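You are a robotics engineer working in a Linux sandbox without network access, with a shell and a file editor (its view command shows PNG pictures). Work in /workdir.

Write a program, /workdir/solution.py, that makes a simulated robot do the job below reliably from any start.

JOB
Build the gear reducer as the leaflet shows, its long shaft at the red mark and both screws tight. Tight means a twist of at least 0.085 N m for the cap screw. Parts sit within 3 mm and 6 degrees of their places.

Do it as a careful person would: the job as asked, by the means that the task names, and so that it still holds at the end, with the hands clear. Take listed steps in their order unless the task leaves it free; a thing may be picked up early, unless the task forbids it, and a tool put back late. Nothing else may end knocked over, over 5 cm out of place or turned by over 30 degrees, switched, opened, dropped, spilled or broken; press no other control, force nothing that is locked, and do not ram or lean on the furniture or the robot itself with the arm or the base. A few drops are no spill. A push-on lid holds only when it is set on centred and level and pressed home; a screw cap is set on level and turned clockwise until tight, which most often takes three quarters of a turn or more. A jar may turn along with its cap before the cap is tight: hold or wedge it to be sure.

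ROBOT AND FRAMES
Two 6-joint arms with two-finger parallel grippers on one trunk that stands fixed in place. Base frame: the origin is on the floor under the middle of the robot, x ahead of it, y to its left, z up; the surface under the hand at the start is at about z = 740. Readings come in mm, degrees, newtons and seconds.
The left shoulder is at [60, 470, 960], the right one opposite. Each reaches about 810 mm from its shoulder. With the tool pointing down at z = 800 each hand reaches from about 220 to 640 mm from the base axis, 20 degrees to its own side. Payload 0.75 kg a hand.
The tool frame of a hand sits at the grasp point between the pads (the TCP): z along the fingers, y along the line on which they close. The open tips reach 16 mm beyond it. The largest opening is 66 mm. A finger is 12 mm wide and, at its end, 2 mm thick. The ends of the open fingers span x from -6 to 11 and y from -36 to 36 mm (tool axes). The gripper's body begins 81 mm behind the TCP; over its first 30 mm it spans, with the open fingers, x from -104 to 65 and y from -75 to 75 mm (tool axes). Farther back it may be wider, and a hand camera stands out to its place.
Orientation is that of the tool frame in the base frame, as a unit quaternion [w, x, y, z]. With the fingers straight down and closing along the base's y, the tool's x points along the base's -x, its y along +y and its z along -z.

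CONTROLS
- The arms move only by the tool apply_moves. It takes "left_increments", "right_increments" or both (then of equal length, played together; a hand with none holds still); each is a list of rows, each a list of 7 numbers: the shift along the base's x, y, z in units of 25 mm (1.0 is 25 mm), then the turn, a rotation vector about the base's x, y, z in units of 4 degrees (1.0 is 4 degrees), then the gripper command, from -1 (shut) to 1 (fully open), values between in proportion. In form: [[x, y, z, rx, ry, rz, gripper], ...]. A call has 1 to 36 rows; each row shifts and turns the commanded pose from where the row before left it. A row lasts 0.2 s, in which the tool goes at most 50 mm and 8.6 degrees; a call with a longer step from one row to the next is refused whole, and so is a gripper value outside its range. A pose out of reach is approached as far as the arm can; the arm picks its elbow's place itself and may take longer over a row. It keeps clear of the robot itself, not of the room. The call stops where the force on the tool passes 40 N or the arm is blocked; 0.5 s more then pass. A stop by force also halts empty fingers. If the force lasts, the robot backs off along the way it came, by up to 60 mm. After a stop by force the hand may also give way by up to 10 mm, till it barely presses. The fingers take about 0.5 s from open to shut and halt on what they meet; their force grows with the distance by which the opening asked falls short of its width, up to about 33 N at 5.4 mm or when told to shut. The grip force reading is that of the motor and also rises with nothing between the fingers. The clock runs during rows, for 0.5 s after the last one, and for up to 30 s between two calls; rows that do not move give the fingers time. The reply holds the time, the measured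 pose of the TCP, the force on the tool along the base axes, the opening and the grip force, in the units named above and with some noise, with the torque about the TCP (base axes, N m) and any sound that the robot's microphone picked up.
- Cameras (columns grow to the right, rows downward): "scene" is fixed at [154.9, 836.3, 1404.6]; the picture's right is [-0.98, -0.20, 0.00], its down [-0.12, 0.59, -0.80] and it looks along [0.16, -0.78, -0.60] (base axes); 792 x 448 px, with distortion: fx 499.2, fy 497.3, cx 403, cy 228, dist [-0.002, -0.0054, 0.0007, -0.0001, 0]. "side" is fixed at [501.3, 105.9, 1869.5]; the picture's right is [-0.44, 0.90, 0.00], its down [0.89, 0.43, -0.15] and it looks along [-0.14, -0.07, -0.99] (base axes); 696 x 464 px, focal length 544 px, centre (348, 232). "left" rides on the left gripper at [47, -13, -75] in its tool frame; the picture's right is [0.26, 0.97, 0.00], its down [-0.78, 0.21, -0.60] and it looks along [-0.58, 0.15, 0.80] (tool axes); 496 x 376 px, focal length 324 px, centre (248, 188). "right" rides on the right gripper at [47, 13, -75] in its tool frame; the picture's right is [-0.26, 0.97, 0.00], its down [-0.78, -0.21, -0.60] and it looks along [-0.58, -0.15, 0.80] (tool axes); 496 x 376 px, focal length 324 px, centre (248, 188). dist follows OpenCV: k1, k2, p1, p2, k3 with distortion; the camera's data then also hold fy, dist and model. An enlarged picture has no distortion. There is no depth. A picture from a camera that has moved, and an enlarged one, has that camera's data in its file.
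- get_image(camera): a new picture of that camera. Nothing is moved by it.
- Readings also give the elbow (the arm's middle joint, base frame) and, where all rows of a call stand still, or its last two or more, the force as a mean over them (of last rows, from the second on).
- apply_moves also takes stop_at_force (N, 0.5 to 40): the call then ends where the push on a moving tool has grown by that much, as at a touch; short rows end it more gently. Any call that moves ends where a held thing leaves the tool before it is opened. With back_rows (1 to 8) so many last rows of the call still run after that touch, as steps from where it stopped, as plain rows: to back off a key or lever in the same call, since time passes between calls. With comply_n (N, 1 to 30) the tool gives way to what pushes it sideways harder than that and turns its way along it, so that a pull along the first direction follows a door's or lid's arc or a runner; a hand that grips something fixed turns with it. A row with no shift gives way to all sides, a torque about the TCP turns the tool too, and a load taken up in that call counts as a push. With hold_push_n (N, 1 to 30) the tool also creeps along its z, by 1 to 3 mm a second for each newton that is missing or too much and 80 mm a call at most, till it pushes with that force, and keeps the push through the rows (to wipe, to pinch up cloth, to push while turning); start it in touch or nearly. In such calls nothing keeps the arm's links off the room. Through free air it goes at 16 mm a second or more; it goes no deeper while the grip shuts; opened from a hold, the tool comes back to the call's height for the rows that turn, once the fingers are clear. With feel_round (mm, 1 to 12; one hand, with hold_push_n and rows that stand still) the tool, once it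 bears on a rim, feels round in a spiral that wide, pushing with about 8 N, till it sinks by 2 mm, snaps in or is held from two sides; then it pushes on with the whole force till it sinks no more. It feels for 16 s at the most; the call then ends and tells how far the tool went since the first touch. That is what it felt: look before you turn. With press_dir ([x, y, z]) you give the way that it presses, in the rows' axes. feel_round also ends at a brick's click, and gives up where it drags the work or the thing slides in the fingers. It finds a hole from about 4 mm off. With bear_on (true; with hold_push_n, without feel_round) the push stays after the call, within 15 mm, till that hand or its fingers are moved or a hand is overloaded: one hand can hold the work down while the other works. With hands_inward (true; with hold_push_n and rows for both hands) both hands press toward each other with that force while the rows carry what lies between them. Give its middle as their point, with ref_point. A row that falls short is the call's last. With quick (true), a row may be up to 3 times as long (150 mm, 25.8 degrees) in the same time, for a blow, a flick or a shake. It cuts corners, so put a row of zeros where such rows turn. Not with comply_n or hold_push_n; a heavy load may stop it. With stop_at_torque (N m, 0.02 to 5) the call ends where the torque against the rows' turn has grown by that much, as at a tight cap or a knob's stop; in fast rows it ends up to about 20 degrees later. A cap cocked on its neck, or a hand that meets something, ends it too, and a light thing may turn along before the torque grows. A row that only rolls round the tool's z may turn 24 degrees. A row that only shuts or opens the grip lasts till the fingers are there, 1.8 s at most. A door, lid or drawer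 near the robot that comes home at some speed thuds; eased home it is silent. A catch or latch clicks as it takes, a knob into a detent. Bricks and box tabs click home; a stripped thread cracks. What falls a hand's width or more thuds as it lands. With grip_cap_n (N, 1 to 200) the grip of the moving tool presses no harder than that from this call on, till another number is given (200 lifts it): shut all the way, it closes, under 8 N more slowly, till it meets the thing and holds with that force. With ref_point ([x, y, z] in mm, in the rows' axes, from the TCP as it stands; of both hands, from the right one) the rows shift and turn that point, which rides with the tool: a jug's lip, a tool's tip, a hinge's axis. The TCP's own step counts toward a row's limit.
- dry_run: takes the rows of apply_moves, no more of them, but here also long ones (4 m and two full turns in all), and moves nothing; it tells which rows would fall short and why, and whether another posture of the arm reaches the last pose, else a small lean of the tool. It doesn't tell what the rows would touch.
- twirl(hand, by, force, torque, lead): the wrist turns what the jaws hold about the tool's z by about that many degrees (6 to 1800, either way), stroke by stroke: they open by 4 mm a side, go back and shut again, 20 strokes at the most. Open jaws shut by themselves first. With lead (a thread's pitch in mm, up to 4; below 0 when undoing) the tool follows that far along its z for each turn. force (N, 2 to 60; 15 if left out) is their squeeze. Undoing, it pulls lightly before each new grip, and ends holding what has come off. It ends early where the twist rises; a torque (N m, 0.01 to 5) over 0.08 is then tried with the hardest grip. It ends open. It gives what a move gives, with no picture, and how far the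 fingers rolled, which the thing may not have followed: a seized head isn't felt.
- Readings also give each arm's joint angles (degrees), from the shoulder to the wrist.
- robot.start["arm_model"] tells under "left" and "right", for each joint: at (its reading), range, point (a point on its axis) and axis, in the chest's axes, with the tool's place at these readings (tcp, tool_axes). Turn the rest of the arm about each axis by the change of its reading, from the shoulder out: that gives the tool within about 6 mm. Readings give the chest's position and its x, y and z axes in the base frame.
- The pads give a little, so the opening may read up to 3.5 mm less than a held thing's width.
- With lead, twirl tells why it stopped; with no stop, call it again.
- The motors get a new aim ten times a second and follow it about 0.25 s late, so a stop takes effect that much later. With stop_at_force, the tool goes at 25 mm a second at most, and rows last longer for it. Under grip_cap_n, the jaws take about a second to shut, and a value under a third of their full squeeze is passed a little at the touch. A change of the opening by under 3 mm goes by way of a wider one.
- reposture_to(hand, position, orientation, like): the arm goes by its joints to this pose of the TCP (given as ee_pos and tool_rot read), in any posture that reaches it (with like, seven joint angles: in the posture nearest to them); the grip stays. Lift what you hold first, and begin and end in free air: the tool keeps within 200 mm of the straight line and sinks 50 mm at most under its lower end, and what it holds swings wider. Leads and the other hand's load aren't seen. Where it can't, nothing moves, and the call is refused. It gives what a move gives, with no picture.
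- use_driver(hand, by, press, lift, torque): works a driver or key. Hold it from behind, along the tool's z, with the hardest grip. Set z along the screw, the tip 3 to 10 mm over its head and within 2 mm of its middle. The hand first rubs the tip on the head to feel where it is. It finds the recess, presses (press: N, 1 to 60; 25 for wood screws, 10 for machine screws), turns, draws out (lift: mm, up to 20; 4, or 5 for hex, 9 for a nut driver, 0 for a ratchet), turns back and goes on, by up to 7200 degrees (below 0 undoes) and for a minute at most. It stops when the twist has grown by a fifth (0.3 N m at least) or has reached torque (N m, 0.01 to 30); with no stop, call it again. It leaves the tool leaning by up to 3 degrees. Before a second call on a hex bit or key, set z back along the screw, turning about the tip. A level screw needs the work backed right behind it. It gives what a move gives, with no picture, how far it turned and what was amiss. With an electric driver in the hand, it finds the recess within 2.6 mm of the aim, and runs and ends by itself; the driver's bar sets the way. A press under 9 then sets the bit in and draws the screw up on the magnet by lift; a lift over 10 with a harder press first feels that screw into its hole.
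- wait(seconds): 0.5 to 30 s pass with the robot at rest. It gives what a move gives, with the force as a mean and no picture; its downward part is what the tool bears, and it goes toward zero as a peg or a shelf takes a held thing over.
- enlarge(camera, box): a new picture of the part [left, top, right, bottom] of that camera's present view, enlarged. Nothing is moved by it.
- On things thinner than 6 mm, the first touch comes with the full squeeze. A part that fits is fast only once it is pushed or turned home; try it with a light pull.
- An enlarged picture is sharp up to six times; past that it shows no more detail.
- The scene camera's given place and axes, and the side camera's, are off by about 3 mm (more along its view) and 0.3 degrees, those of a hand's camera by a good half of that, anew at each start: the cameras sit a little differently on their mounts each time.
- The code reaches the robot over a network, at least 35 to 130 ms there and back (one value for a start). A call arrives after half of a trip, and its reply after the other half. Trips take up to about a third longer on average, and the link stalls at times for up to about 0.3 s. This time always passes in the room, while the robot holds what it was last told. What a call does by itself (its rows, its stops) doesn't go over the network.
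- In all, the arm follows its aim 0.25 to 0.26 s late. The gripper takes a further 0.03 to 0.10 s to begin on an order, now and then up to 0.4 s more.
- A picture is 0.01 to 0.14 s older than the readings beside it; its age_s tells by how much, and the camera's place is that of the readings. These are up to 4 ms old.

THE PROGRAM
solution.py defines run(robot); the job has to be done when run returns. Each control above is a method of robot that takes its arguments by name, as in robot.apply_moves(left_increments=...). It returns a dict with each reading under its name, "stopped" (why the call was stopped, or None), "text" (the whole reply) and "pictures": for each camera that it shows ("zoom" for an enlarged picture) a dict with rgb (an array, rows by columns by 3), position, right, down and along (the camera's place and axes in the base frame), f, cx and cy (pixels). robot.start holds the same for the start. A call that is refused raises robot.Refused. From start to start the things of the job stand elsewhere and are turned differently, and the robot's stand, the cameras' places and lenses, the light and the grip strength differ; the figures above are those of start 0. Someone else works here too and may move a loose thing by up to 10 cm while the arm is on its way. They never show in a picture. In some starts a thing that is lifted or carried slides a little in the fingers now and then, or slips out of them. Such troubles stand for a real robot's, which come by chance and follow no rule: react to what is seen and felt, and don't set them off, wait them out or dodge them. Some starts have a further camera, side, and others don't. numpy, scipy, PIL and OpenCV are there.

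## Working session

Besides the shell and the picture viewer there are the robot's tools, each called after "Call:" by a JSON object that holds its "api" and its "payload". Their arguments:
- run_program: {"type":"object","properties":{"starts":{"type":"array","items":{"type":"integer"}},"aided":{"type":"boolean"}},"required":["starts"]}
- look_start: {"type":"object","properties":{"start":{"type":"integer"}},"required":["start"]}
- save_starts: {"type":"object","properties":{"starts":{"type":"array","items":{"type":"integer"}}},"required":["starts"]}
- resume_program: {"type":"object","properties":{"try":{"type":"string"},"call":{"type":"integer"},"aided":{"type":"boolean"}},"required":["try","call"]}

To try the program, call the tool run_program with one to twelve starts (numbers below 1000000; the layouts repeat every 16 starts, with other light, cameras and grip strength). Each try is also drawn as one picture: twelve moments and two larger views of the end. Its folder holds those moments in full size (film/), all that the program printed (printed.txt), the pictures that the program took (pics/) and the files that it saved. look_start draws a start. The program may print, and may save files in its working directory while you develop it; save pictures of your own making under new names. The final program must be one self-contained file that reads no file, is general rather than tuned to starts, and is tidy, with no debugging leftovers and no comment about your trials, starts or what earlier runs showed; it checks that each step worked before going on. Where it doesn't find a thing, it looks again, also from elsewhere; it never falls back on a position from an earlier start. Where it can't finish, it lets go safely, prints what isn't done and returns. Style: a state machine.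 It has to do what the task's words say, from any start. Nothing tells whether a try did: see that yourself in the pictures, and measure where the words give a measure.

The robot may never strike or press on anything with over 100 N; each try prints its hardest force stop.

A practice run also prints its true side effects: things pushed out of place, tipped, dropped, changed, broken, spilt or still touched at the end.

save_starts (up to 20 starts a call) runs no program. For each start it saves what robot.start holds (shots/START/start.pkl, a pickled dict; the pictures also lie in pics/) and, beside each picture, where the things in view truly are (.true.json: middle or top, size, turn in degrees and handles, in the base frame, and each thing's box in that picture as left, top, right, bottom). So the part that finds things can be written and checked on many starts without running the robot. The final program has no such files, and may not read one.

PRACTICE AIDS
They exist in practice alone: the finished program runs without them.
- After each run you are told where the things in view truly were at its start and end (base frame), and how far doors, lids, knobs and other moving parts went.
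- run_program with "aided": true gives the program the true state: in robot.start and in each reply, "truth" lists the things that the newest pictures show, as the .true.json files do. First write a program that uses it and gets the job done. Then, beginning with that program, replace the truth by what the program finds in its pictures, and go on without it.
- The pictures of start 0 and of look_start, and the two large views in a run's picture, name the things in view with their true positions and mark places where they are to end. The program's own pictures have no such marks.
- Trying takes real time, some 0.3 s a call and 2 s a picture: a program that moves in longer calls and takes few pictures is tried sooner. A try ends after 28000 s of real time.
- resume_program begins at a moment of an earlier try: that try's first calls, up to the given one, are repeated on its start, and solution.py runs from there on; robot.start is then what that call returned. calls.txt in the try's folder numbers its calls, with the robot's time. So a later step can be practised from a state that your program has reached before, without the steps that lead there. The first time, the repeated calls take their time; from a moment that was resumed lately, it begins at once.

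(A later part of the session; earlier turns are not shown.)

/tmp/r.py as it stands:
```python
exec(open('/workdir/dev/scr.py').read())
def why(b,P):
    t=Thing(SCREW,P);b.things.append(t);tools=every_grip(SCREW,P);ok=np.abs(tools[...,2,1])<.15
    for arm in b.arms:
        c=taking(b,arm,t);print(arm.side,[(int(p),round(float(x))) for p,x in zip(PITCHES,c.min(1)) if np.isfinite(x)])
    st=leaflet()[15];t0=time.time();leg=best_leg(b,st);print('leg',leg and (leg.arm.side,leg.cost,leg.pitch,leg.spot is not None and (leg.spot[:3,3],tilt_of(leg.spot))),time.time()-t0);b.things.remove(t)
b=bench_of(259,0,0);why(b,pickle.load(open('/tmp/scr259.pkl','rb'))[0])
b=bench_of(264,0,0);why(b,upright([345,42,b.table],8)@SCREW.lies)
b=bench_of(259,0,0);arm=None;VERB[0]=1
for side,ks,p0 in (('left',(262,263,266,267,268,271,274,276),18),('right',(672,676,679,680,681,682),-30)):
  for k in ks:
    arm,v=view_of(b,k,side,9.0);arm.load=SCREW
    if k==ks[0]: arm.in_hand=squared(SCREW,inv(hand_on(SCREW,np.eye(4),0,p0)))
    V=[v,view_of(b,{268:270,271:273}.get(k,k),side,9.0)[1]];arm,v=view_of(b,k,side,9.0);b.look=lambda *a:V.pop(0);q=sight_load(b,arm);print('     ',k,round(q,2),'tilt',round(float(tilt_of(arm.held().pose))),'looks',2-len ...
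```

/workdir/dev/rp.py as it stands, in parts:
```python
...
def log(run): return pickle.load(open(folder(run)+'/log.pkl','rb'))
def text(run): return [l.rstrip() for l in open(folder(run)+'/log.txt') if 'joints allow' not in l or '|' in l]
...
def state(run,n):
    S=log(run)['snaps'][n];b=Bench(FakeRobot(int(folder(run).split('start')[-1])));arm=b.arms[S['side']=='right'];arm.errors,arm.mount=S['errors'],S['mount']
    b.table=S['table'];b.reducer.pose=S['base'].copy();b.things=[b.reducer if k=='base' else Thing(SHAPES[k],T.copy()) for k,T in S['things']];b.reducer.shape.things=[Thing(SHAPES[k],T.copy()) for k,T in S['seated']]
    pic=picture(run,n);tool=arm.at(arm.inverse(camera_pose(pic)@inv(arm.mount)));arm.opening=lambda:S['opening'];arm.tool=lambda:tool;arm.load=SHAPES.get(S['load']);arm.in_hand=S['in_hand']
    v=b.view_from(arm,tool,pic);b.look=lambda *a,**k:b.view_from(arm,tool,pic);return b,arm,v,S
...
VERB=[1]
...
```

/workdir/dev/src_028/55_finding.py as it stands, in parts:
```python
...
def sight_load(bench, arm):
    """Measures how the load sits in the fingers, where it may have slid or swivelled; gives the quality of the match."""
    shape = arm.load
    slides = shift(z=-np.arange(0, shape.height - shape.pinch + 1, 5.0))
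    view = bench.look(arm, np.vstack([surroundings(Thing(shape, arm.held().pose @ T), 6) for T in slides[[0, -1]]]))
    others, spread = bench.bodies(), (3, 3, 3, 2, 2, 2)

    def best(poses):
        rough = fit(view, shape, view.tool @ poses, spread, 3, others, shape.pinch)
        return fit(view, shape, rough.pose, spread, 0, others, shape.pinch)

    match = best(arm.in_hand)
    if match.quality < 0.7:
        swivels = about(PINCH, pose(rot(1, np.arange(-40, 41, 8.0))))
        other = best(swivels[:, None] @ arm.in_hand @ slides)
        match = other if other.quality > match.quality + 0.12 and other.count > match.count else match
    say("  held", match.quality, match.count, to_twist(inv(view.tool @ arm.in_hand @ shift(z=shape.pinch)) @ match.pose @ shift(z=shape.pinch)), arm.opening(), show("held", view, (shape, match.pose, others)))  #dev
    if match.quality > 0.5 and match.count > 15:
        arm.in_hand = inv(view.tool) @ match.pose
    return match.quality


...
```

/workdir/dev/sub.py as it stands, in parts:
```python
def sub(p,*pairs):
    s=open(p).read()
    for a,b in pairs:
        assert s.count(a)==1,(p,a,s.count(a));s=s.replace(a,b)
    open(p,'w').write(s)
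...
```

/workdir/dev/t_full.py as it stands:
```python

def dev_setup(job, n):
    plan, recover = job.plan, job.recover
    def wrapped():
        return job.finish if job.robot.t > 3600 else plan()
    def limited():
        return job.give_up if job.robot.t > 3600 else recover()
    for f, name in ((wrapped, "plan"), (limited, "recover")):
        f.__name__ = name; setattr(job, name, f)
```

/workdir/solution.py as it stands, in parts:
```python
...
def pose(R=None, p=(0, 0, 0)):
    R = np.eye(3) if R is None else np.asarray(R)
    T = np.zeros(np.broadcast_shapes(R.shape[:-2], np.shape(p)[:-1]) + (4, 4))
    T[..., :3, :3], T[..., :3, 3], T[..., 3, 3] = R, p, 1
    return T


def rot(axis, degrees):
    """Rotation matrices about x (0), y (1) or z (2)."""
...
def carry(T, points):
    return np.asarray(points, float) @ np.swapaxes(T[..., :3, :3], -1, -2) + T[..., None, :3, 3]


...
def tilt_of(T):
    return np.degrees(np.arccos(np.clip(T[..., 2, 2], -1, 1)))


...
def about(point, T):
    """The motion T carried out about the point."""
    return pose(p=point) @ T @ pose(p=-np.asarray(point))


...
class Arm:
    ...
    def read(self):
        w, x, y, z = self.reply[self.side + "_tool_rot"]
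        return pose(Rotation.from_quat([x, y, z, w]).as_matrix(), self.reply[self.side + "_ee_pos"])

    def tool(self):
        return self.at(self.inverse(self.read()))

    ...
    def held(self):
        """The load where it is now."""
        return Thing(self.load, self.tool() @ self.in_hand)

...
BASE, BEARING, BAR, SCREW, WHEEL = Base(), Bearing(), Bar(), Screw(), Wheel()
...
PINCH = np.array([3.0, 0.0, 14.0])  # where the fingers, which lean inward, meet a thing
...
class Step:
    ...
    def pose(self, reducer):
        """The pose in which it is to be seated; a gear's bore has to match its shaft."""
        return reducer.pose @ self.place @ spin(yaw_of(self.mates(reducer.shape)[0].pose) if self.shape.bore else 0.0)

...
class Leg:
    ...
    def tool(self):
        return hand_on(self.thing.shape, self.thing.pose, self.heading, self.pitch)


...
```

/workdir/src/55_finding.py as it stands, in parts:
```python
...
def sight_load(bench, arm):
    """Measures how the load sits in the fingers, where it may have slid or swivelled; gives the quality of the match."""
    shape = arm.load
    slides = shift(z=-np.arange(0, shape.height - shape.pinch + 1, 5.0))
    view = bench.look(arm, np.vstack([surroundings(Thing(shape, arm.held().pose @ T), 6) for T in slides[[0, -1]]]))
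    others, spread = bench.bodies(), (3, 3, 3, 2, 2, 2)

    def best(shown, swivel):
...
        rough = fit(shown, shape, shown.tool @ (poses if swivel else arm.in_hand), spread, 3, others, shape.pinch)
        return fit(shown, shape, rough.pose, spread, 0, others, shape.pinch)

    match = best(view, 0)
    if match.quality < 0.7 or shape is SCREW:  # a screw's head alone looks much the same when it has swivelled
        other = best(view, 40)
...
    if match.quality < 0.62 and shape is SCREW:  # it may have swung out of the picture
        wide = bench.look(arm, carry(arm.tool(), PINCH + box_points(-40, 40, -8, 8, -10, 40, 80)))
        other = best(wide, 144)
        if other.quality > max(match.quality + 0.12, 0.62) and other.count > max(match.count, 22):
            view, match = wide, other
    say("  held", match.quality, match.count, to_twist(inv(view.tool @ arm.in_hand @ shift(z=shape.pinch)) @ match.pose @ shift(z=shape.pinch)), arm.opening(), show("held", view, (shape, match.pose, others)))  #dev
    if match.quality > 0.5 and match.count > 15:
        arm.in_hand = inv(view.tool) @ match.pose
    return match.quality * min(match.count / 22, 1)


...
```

```bash
cd /workdir; cmp solution.py dev/solution_028.py; cat > /tmp/e.py <<'E'
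exec(open('dev/sub.py').read())
sub('src/55_finding.py',
('''        poses = about(PINCH, pose(rot(1, np.arange(-swivel, swivel + 1, 8.0))))[:, None] @ arm.in_hand @ slides
''','''        pivot = carry(arm.in_hand, [[0, 0, shape.pinch]])[0] if shape is SCREW else PINCH
        poses = about(pivot, pose(rot(1, np.arange(-swivel, swivel + 1, 8.0))))[:, None] @ arm.in_hand @ slides
'''),
('''        match = other if other.quality > match.quality + 0.12 and other.count > match.count else match
    if match.quality < 0.62''','''        lead = 0.08 if other.quality > 0.8 else 0.12
        match = other if other.quality > match.quality + lead and other.count > match.count else match
    if match.quality < 0.62'''))
E
python3 /tmp/e.py; OMP_NUM_THREADS=1 python3 /tmp/r.py | grep tilt | cut -c1-100 | tr '\n' ';'; cat > /tmp/q.py <<'E'
exec(open('/workdir/dev/rp.py').read())
VERB[0]=0;import re
for run in sys.argv[1:]:
    run=int(run);old={}
    for l in text(run):
        m=re.match(r'\s*held (\S+) (\d+) \[(.*?)\].*\[p(\d+)\]',l)
        if m: old[int(m.group(4))]=float(m.group(1)),int(m.group(2))
    out=[];n_=0
    for n,S in log(run)['snaps'].items():
        if S['load']=='screw' and n in old:
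            b,arm,v,S=state(run,n);T=S['shown'][0][1][0][2];q=sight_load(b,arm);n_+=1
            was=tilt_of(T if old[n][0]>.5 and old[n][1]>15 else v.tool@S['in_hand']);now=tilt_of(arm.held().pose)
            if abs(now-was)>3: out.append((n,old[n],round(float(was)),'->',round(float(q),2),round(float(now))))
    print(run,n_,out)
E
export OMP_NUM_THREADS=1; (timeout 100 python3 /tmp/q.py 240 241 242 243 244 246 248 > /tmp/o1 & timeout 100 python3 /tmp/q.py 251 252 253 254 255 226 229 233 > /tmp/o2; wait); echo; cat /tmp/o1 /tmp/o2 | cut -c1-300
```

```text
      262 0.67 tilt 5 looks 1;      263 0.75 tilt 2 looks 1;      266 0.7 tilt 2 looks 1;      267 0.97 tilt 34 looks 1;      268 0.68 tilt 72 looks 2;      271 0.55 tilt 72 looks 2;      274 0.76 tilt 74 looks 1;      276 0.73 tilt 74 looks 1;      672 0.97 tilt 7 looks 1;      676 0.97 tilt 1 looks 1;      679 0.78 tilt 3 looks 1;      680 0.71 tilt 1 looks 1;      681 0.91 tilt 21 looks 1;      682 0.82 tilt 24 looks 1;
240 13 []
241 59 [(1034, (0.76, 37), 4, '->', 0.87, 0)]
242 19 [(566, (0.62, 16), 11, '->', 0.31, 0)]
243 12 []
244 16 []
246 31 [(824, (0.56, 23), 18, '->', 0.19, 0)]
248 14 []
251 10 []
252 17 [(646, (0.51, 19), 10, '->', 0.45, 1)]
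253 14 []
254 19 []
255 13 []
226 18 [(317, (0.73, 30), 4, '->', 0.62, 1)]
229 34 [(691, (0.48, 15), 0, '->', 0.38, 8), (802, (0.48, 16), 0, '->', 0.55, 12), (805, (0.5, 14), 0, '->', 0.45, 5)]
233 10 []
```

```bash
cd /workdir; ls; cat dev/stub.py | head -120; grep -n "def " dev/replay.py
```

```text
__pycache__
dev
pics
runs
shots
solution.py
src
start0
"""kinematic stub with an oracle for sight: catches crashes only"""
import sys,pickle,os,json,numpy as np,time
n=int(sys.argv[1]);ARGV=sys.argv;sys.argv=sys.argv[:1];__name__='stub'
exec(open('/workdir/dev/planall.py').read());world=layout(n%16)
for f in ['/workdir/src/15_dev.py']+ARGV[2:]: exec(open(f).read())
os.makedirs(f'/tmp/x_start{n}',exist_ok=True);os.chdir(f'/tmp/x_start{n}')
if not world.all_of(TOOL_BLOCK):
    P=upright([300,-500,740]);world.things+=[Thing(TOOL_BLOCK,P)]+[Thing(s,P@T) for s,T in COMES_WITH[TOOL_BLOCK]]
s0=pickle.load(open(f'/workdir/shots/{n%32}/start.pkl','rb'));rng=np.random.default_rng(n);P_FAIL=float(os.environ.get('FAIL',0))
class R:
    start=s0;Refused=EOFError
    def __init__(s): s.A={k:Arm(s,k) for k in('left','right')};s.T={k:a.read() for k,a in s.A.items()};s.o=dict(left=66,right=66);s.t=0;s.floor=None
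    def rep(s,**k):
        r=dict(s0);r['t']=s.t;r['text']='t: 0'
        for a,T in s.T.items():
            x,y,z,w=Rotation.from_matrix(T[:3,:3]).as_quat();r[a+'_tool_rot']=[w,x,y,z];r[a+'_ee_pos']=T[:3,3].tolist();r[a+'_opening']=s.o[a]
        r.update(k);return r
    def apply_moves(s,**k):
        for a,arm in s.A.items():
            for row in k.get(a+'_increments',[]):
                row=np.array(row);assert np.linalg.norm(row[:3])<=2 and np.linalg.norm(row[3:6])<=2.15*(3 if k.get('quick') else 1) and abs(row[6])<=1,row
                C=arm.command;arm.command=pose(Rotation.from_rotvec(row[3:6]*4,degrees=True).as_matrix()@C[:3,:3],C[:3,3]+25*row[:3]);s.o[a]=33*(row[6]+1) or JOB.step.shape.width-1;s.t+=.2
                q=arm.inverse(arm.command);q0=arm.inverse(s.T[a]);sag,f=arm.slack(q0);sag,f=arm.slack(q-sag);s.T[a]=arm.forward(np.clip(q0,q-sag-f,q-sag+f))
        s.t+=.6
        stopped="stub" if rng.random()<P_FAIL/5 else "torque" if "stop_at_torque" in k and rng.random()<.3 else None
        if stopped:
            for a,arm in s.A.items():
                if a+'_increments' in k: arm.command=s.T[a]
        if rng.random()<P_FAIL/10 and JOB.arm.load:
            s.o[JOB.arm.side]=0;s.drop(JOB.arm.load)
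        return s.rep(stopped=stopped)
    def drop(s,shape):
        spots,c=free_spots(JOB.bench,shape);world.things.append(Thing(shape,pose(p=spots[rng.integers(len(spots))])@(shape.stands if shape.lies is None else shape.lies)))
    def get_image(s,camera):
        r=s.enlarge(camera,0);r['pictures'][camera]=r['pictures']['zoom'];return r
    def enlarge(s,camera,box):
        C=s.T[camera]@s.A[camera].mount;p=dict(s0['pictures'][camera]);p.update(position=C[:3,3],right=C[:3,0],down=C[:3,1],along=C[:3,2]);return s.rep(pictures={'zoom':p})
def fit(v,m,g,*a,**k):
    g=np.reshape(g,(-1,4,4))
    if m is BASE: return Match(world.reducer.pose,.9,99,.9,np.eye(6))
    if rng.random()<P_FAIL:
        if JOB.leg and m is JOB.leg.thing.shape and JOB.leg.thing in JOB.bench.things and len(world.all_of(m))<2: world.things.append(Thing(m,JOB.leg.thing.pose))
        return Match(g[0],.1,3,.1,np.eye(6))
    return Match(g[len(g)//2],.9,99,.9,np.eye(6))
def notice(bench,arm,missing):
    v=bench.look(arm)
    for t in list(world.things):
        s=BASE if t is world.reducer else t.shape
        if s in missing() and v.inside(v.pixels([t.pose[:3,3]]),20)[0]:
            register(bench,Thing(s,t.pose),missing())
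            for o in list(world.things):
                if o is not world.reducer and (o is t or o.shape in [x for x,_ in COMES_WITH.get(s,[])]): world.things.remove(o)
if P_FAIL:
    real=Fitting.is_past;Fitting.is_past=lambda s,l:real(s,l) and rng.random()>.3
robot=Counted(R());JOB=Job(robot);t0=time.time();dev_run(JOB);print('sim',robot.t,'calls',robot.calls,'cpu',time.time()-t0)
7:    def __init__(s,run):
13:    def pic(s,k):
15:    def rep(s,**k):
20:    def apply_moves(s,**k):
26:    def take(s,camera,kind):
30:    def get_image(s,camera): return s.take(camera,'get_image')
31:    def enlarge(s,camera,box): return s.take(camera,'enlarge')
33:def say(*a):
35:def show(tag,v,*items): SHOWN.append((tag,v,items,R.k-1));return f'[k{R.k-1}]'
37:def replay(run,until=None):
45:def sheet(ks,cols=4,s=.8,plain=False):
```

```bash
cd /workdir; sed -i 's/^    def get_image(s,camera):$/    def wait(s,seconds): s.t+=seconds;return s.rep(stopped=None)\n    def get_image(s,camera):/' dev/stub.py; nproc
(OMP_NUM_THREADS=1 FAIL=0.05 timeout 200 python3 dev/stub.py 3 dev/t_full.py > /tmp/s3.txt 2>&1 &
OMP_NUM_THREADS=1 FAIL=0.1 timeout 200 python3 dev/stub.py 8 dev/t_full.py > /tmp/s8.txt 2>&1 &
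OMP_NUM_THREADS=1 FAIL=0.05 timeout 200 python3 dev/stub.py 12 dev/t_full.py > /tmp/s12.txt 2>&1 &
python3 dev/tidy.py /tmp/sol_new.py; diff dev/solution_028.py /tmp/sol_new.py; wait); tail -n 3 /tmp/s3.txt /tmp/s8.txt /tmp/s12.txt; grep -c Traceback /tmp/x_start{3,8,12}/log.txt
```

```text
2
unused [('seek', 1890), ('mesh', 1973)]
undefined set()
local unused edges {'eye'}
local unused lasting_edges {'eye'}
local unused lasting_edges {'eye'}
local unused lasting_edges {'eye'}
local unused edges {'eye'}
2432 lines; long []
[]
360a361,363
>     def rest(self):
>         self.reply = self.robot.wait(seconds=0.7)
> 
1005,1006c1008
<     def look(self, arm, points=None):
<         """A picture from the arm's camera, enlarged round the points if there are any."""
---
>     def picture(self, arm, points):
1008,1015c1010,1022
<             picture = self.robot.get_image(camera=arm.side)["pictures"][arm.side]
<         else:
<             whole = self.view_from(arm, arm.tool())
<             pixels = np.clip(whole.pixels(points), 0, whole.size)
<             half = whole.size * np.clip(((pixels.max(0) - pixels.min(0)) / whole.size).max(), 1 / 6, 1) / 2
<             middle = np.clip((pixels.max(0) + pixels.min(0)) / 2, half, whole.size - half)
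<             box = np.r_[middle - half, middle + half].round(1).tolist()
<             picture = self.robot.enlarge(camera=arm.side, box=box)["pictures"]["zoom"]
---
>             return self.robot.get_image(camera=arm.side)["pictures"][arm.side]
>         whole = self.view_from(arm, arm.tool())
>         pixels = np.clip(whole.pixels(points), 0, whole.size)
>         half = whole.size * np.clip(((pixels.max(0) - pixels.min(0)) / whole.size).max(), 1 / 6, 1) / 2
>         middle = np.clip((pixels.max(0) + pixels.min(0)) / 2, half, whole.size - half)
>         return self.robot.enlarge(camera=arm.side, box=np.r_[middle - half, middle + half].round(1).tolist())["pictures"]["zoom"]
> 
>     def look(self, arm, points=None):
>         """A view from the arm's camera, enlarged round the points if there are any; taken anew if the arm still sways."""
>         picture = self.picture(arm, points)
>         if norm((arm.read() @ arm.mount)[:3, 3] - picture["position"]) > 2.2:
>             arm.rest()
>             picture = self.picture(arm, points)
1338,1346c1345,1360
<     def best(poses):
<         rough = fit(view, shape, view.tool @ poses, spread, 3, others, shape.pinch)
<         return fit(view, shape, rough.pose, spread, 0, others, shape.pinch)
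< 
<     match = best(arm.in_hand)
<     if match.quality < 0.7:
<         swivels = about(PINCH, pose(rot(1, np.arange(-40, 41, 8.0))))
<         other = best(swivels[:, None] @ arm.in_hand @ slides)
<         match = other if other.quality > match.quality + 0.12 and other.count > match.count else match
---
>     def best(shown, swivel):
>         pivot = carry(arm.in_hand, [[0, 0, shape.pinch]])[0] if shape is SCREW else PINCH
>         poses = about(pivot, pose(rot(1, np.arange(-swivel, swivel + 1, 8.0))))[:, None] @ arm.in_hand @ slides
>         rough = fit(shown, shape, shown.tool @ (poses if swivel else arm.in_hand), spread, 3, others, shape.pinch)
>         return fit(shown, shape, rough.pose, spread, 0, others, shape.pinch)
> 
>     match = best(view, 0)
>     if match.quality < 0.7 or shape is SCREW:  # a screw's head alone looks much the same when it has swivelled
>         other = best(view, 40)
>         lead = 0.08 if other.quality > 0.8 else 0.12
>         match = other if other.quality > match.quality + lead and other.count > match.count else match
>     if match.quality < 0.62 and shape is SCREW:  # it may have swung out of the picture
>         wide = bench.look(arm, carry(arm.tool(), PINCH + box_points(-40, 40, -8, 8, -10, 40, 80)))
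>         other = best(wide, 144)
>         if other.quality > max(match.quality + 0.12, 0.62) and other.count > max(match.count, 22):
>             view, match = wide, other
1349c1363
<     return match.quality
---
>     return match.quality * min(match.count / 22, 1)
1549c1563,1564
< PITCHES, HEADINGS = np.arange(-35, 91, 5.0), np.arange(0, 360, 10.0)
---
> PITCHES, HEADINGS = np.arange(-125, 126, 5.0), np.arange(0, 360, 10.0)
> UPRIGHT_ONLY = np.where((PITCHES < -35) | (PITCHES > 90), np.inf, 0)[:, None]  # bars the pitches that suit only a lying rod
1605c1620,1621
<     usable &= (HEADINGS % shape.grips == 0) | (not is_upright(thing.pose))
---
>     if is_upright(thing.pose):
>         usable &= (HEADINGS % shape.grips == 0) & (UPRIGHT_ONLY == 0)
1622,1623c1638,1639
< def setting_down(bench, arm, shape, tools, without=None):
<     return awkwardness(bench, arm, tools, 35, hand_points(shape.width + 2 * GAP), without)
---
> def setting_down(bench, arm, shape, spot, without):
>     return awkwardness(bench, arm, every_grip(shape, pose(p=spot)), 35, hand_points(shape.width + 2 * GAP), without) + UPRIGHT_ONLY
1679c1695
<         costs = costs + (strain(arm, tools, 35) + other_end.min(1)).min(1)
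---
>         costs = costs + (strain(arm, tools, 35) + (other_end + UPRIGHT_ONLY).min(1)).min(1)
1681c1697
<         down, up = (setting_down(bench, arm, shape, every_grip(shape, pose(p=spot)), thing) for arm in (first, second))
---
>         down, up = (setting_down(bench, arm, shape, spot, thing) for arm in (first, second))
1698c1714
<     put = np.where(PITCHES[:, None] < 50, np.minimum(put, 15), put)  # with such a grip it can be stood on the table
---
>     put = np.where(PITCHES[:, None] < 50, np.minimum(put, 15), put) + UPRIGHT_ONLY  # with such a grip it can be stood on the table
1710c1726
<     puts = {arm: putting(bench, arm, step, every_grip(shape, step.pose(bench.reducer))) for arm in bench.arms}
---
>     puts = {arm: putting(bench, arm, step, every_grip(shape, step.pose(bench.reducer))) + UPRIGHT_ONLY for arm in bench.arms}
1995c2011
< SETBACKS_PER_STEP = 14
---
> SETBACKS_PER_STEP = 20
2091a2108
>                 arm.rest()
2257c2274,2275
<         sight_load(bench, arm)
---
>         if sight_load(bench, arm) < 0.5 and arm.load is SCREW and self.setbacks < SETBACKS_PER_STEP / 2:
>             return self.set_aside
==> /tmp/s3.txt <==
Giving up: not found: bridge bar
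Not done: seating a bridge bar, +0 mm along the base and 5 more
sim 2616.8999999997936 calls 1744 cpu 39.11702823638916

==> /tmp/s8.txt <==
Setback with 1 steps to go: the hand wheel slipped from the fingers
The reducer is built and both screws are tight.
sim 1575.3000000001496 calls 1018 cpu 29.677459001541138

==> /tmp/s12.txt <==
Setback with 10 steps to go: the small gear slipped from the fingers
Not done: tightening the screw -118 mm along the base and 1 more
sim 1506.9000000001447 calls 975 cpu 29.398195505142212
/tmp/x_start3/log.txt:0
/tmp/x_start8/log.txt:0
/tmp/x_start12/log.txt:0
```

```bash
cd /workdir; cp /tmp/sol_new.py solution.py; cp solution.py dev/solution_032.py; cp -r src dev/src_032; python3 -m py_compile solution.py && echo ok; sed -n 335,375p solution.py
```

```text
ok
        return self.follow(self.joints(self.straight(T)), speed, **options)

    def lift(self, height, speed=10.0, **options):
        """Moves straight up, as far as the arm's reach allows."""
        tools = shift(z=np.linspace(0, height, 9)) @ self.tool()
        ease = self.ease(tools)
        return self.line(tools[ease > min(ease[0], 0) - 4][-1], speed, **options)

    def settle(self, T, tolerance=1.0, speed=20.0):
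        """Moves to the pose and makes up for what the soft joints leave over."""
        for attempt in range(4):
            miss = to_twist(inv(T) @ self.tool())
            if norm(miss[3:]) < tolerance and norm(miss[:3]) < max(tolerance, 0.8):
                return
            if (attempt and norm(miss[3:]) > 12 - 2 * attempt) or (attempt < 3 and self.line(T, speed)):
                raise Setback("the %s hand met something on its way" % self.side)

    def touch_down(self, T):
        """Lowers the hand toward the pose, step by step, till the force and the lag tell that its load stands."""
        self.line(shift(z=8) @ T, 3)
        for height in np.arange(6, -3.2, -1.3):
            self.line(shift(z=height) @ T, 1.5, free=False)
            lag = self.tool()[2, 3] - T[2, 3] - height
            if self.force()[2] + 0.8 * lag > 3.6 + 0.4 * height:
                return

    def rest(self):
        self.reply = self.robot.wait(seconds=0.7)

    def set_grip(self, opening, **options):
        self.grip = float(np.clip(opening, 0, MAX_OPENING))
        return self.send([self.command] * 2, **options)


def camera_pose(picture):
    axes = np.transpose([picture["right"], picture["down"], picture["along"]])
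    return pose(Rotation.from_matrix(axes).as_matrix(), picture["position"])


# ---------------------------------------------------------------- fitting edge models to pictures
# An edge sample is a row of twelve numbers: point, tangent, outward direction, and the change of colour
```

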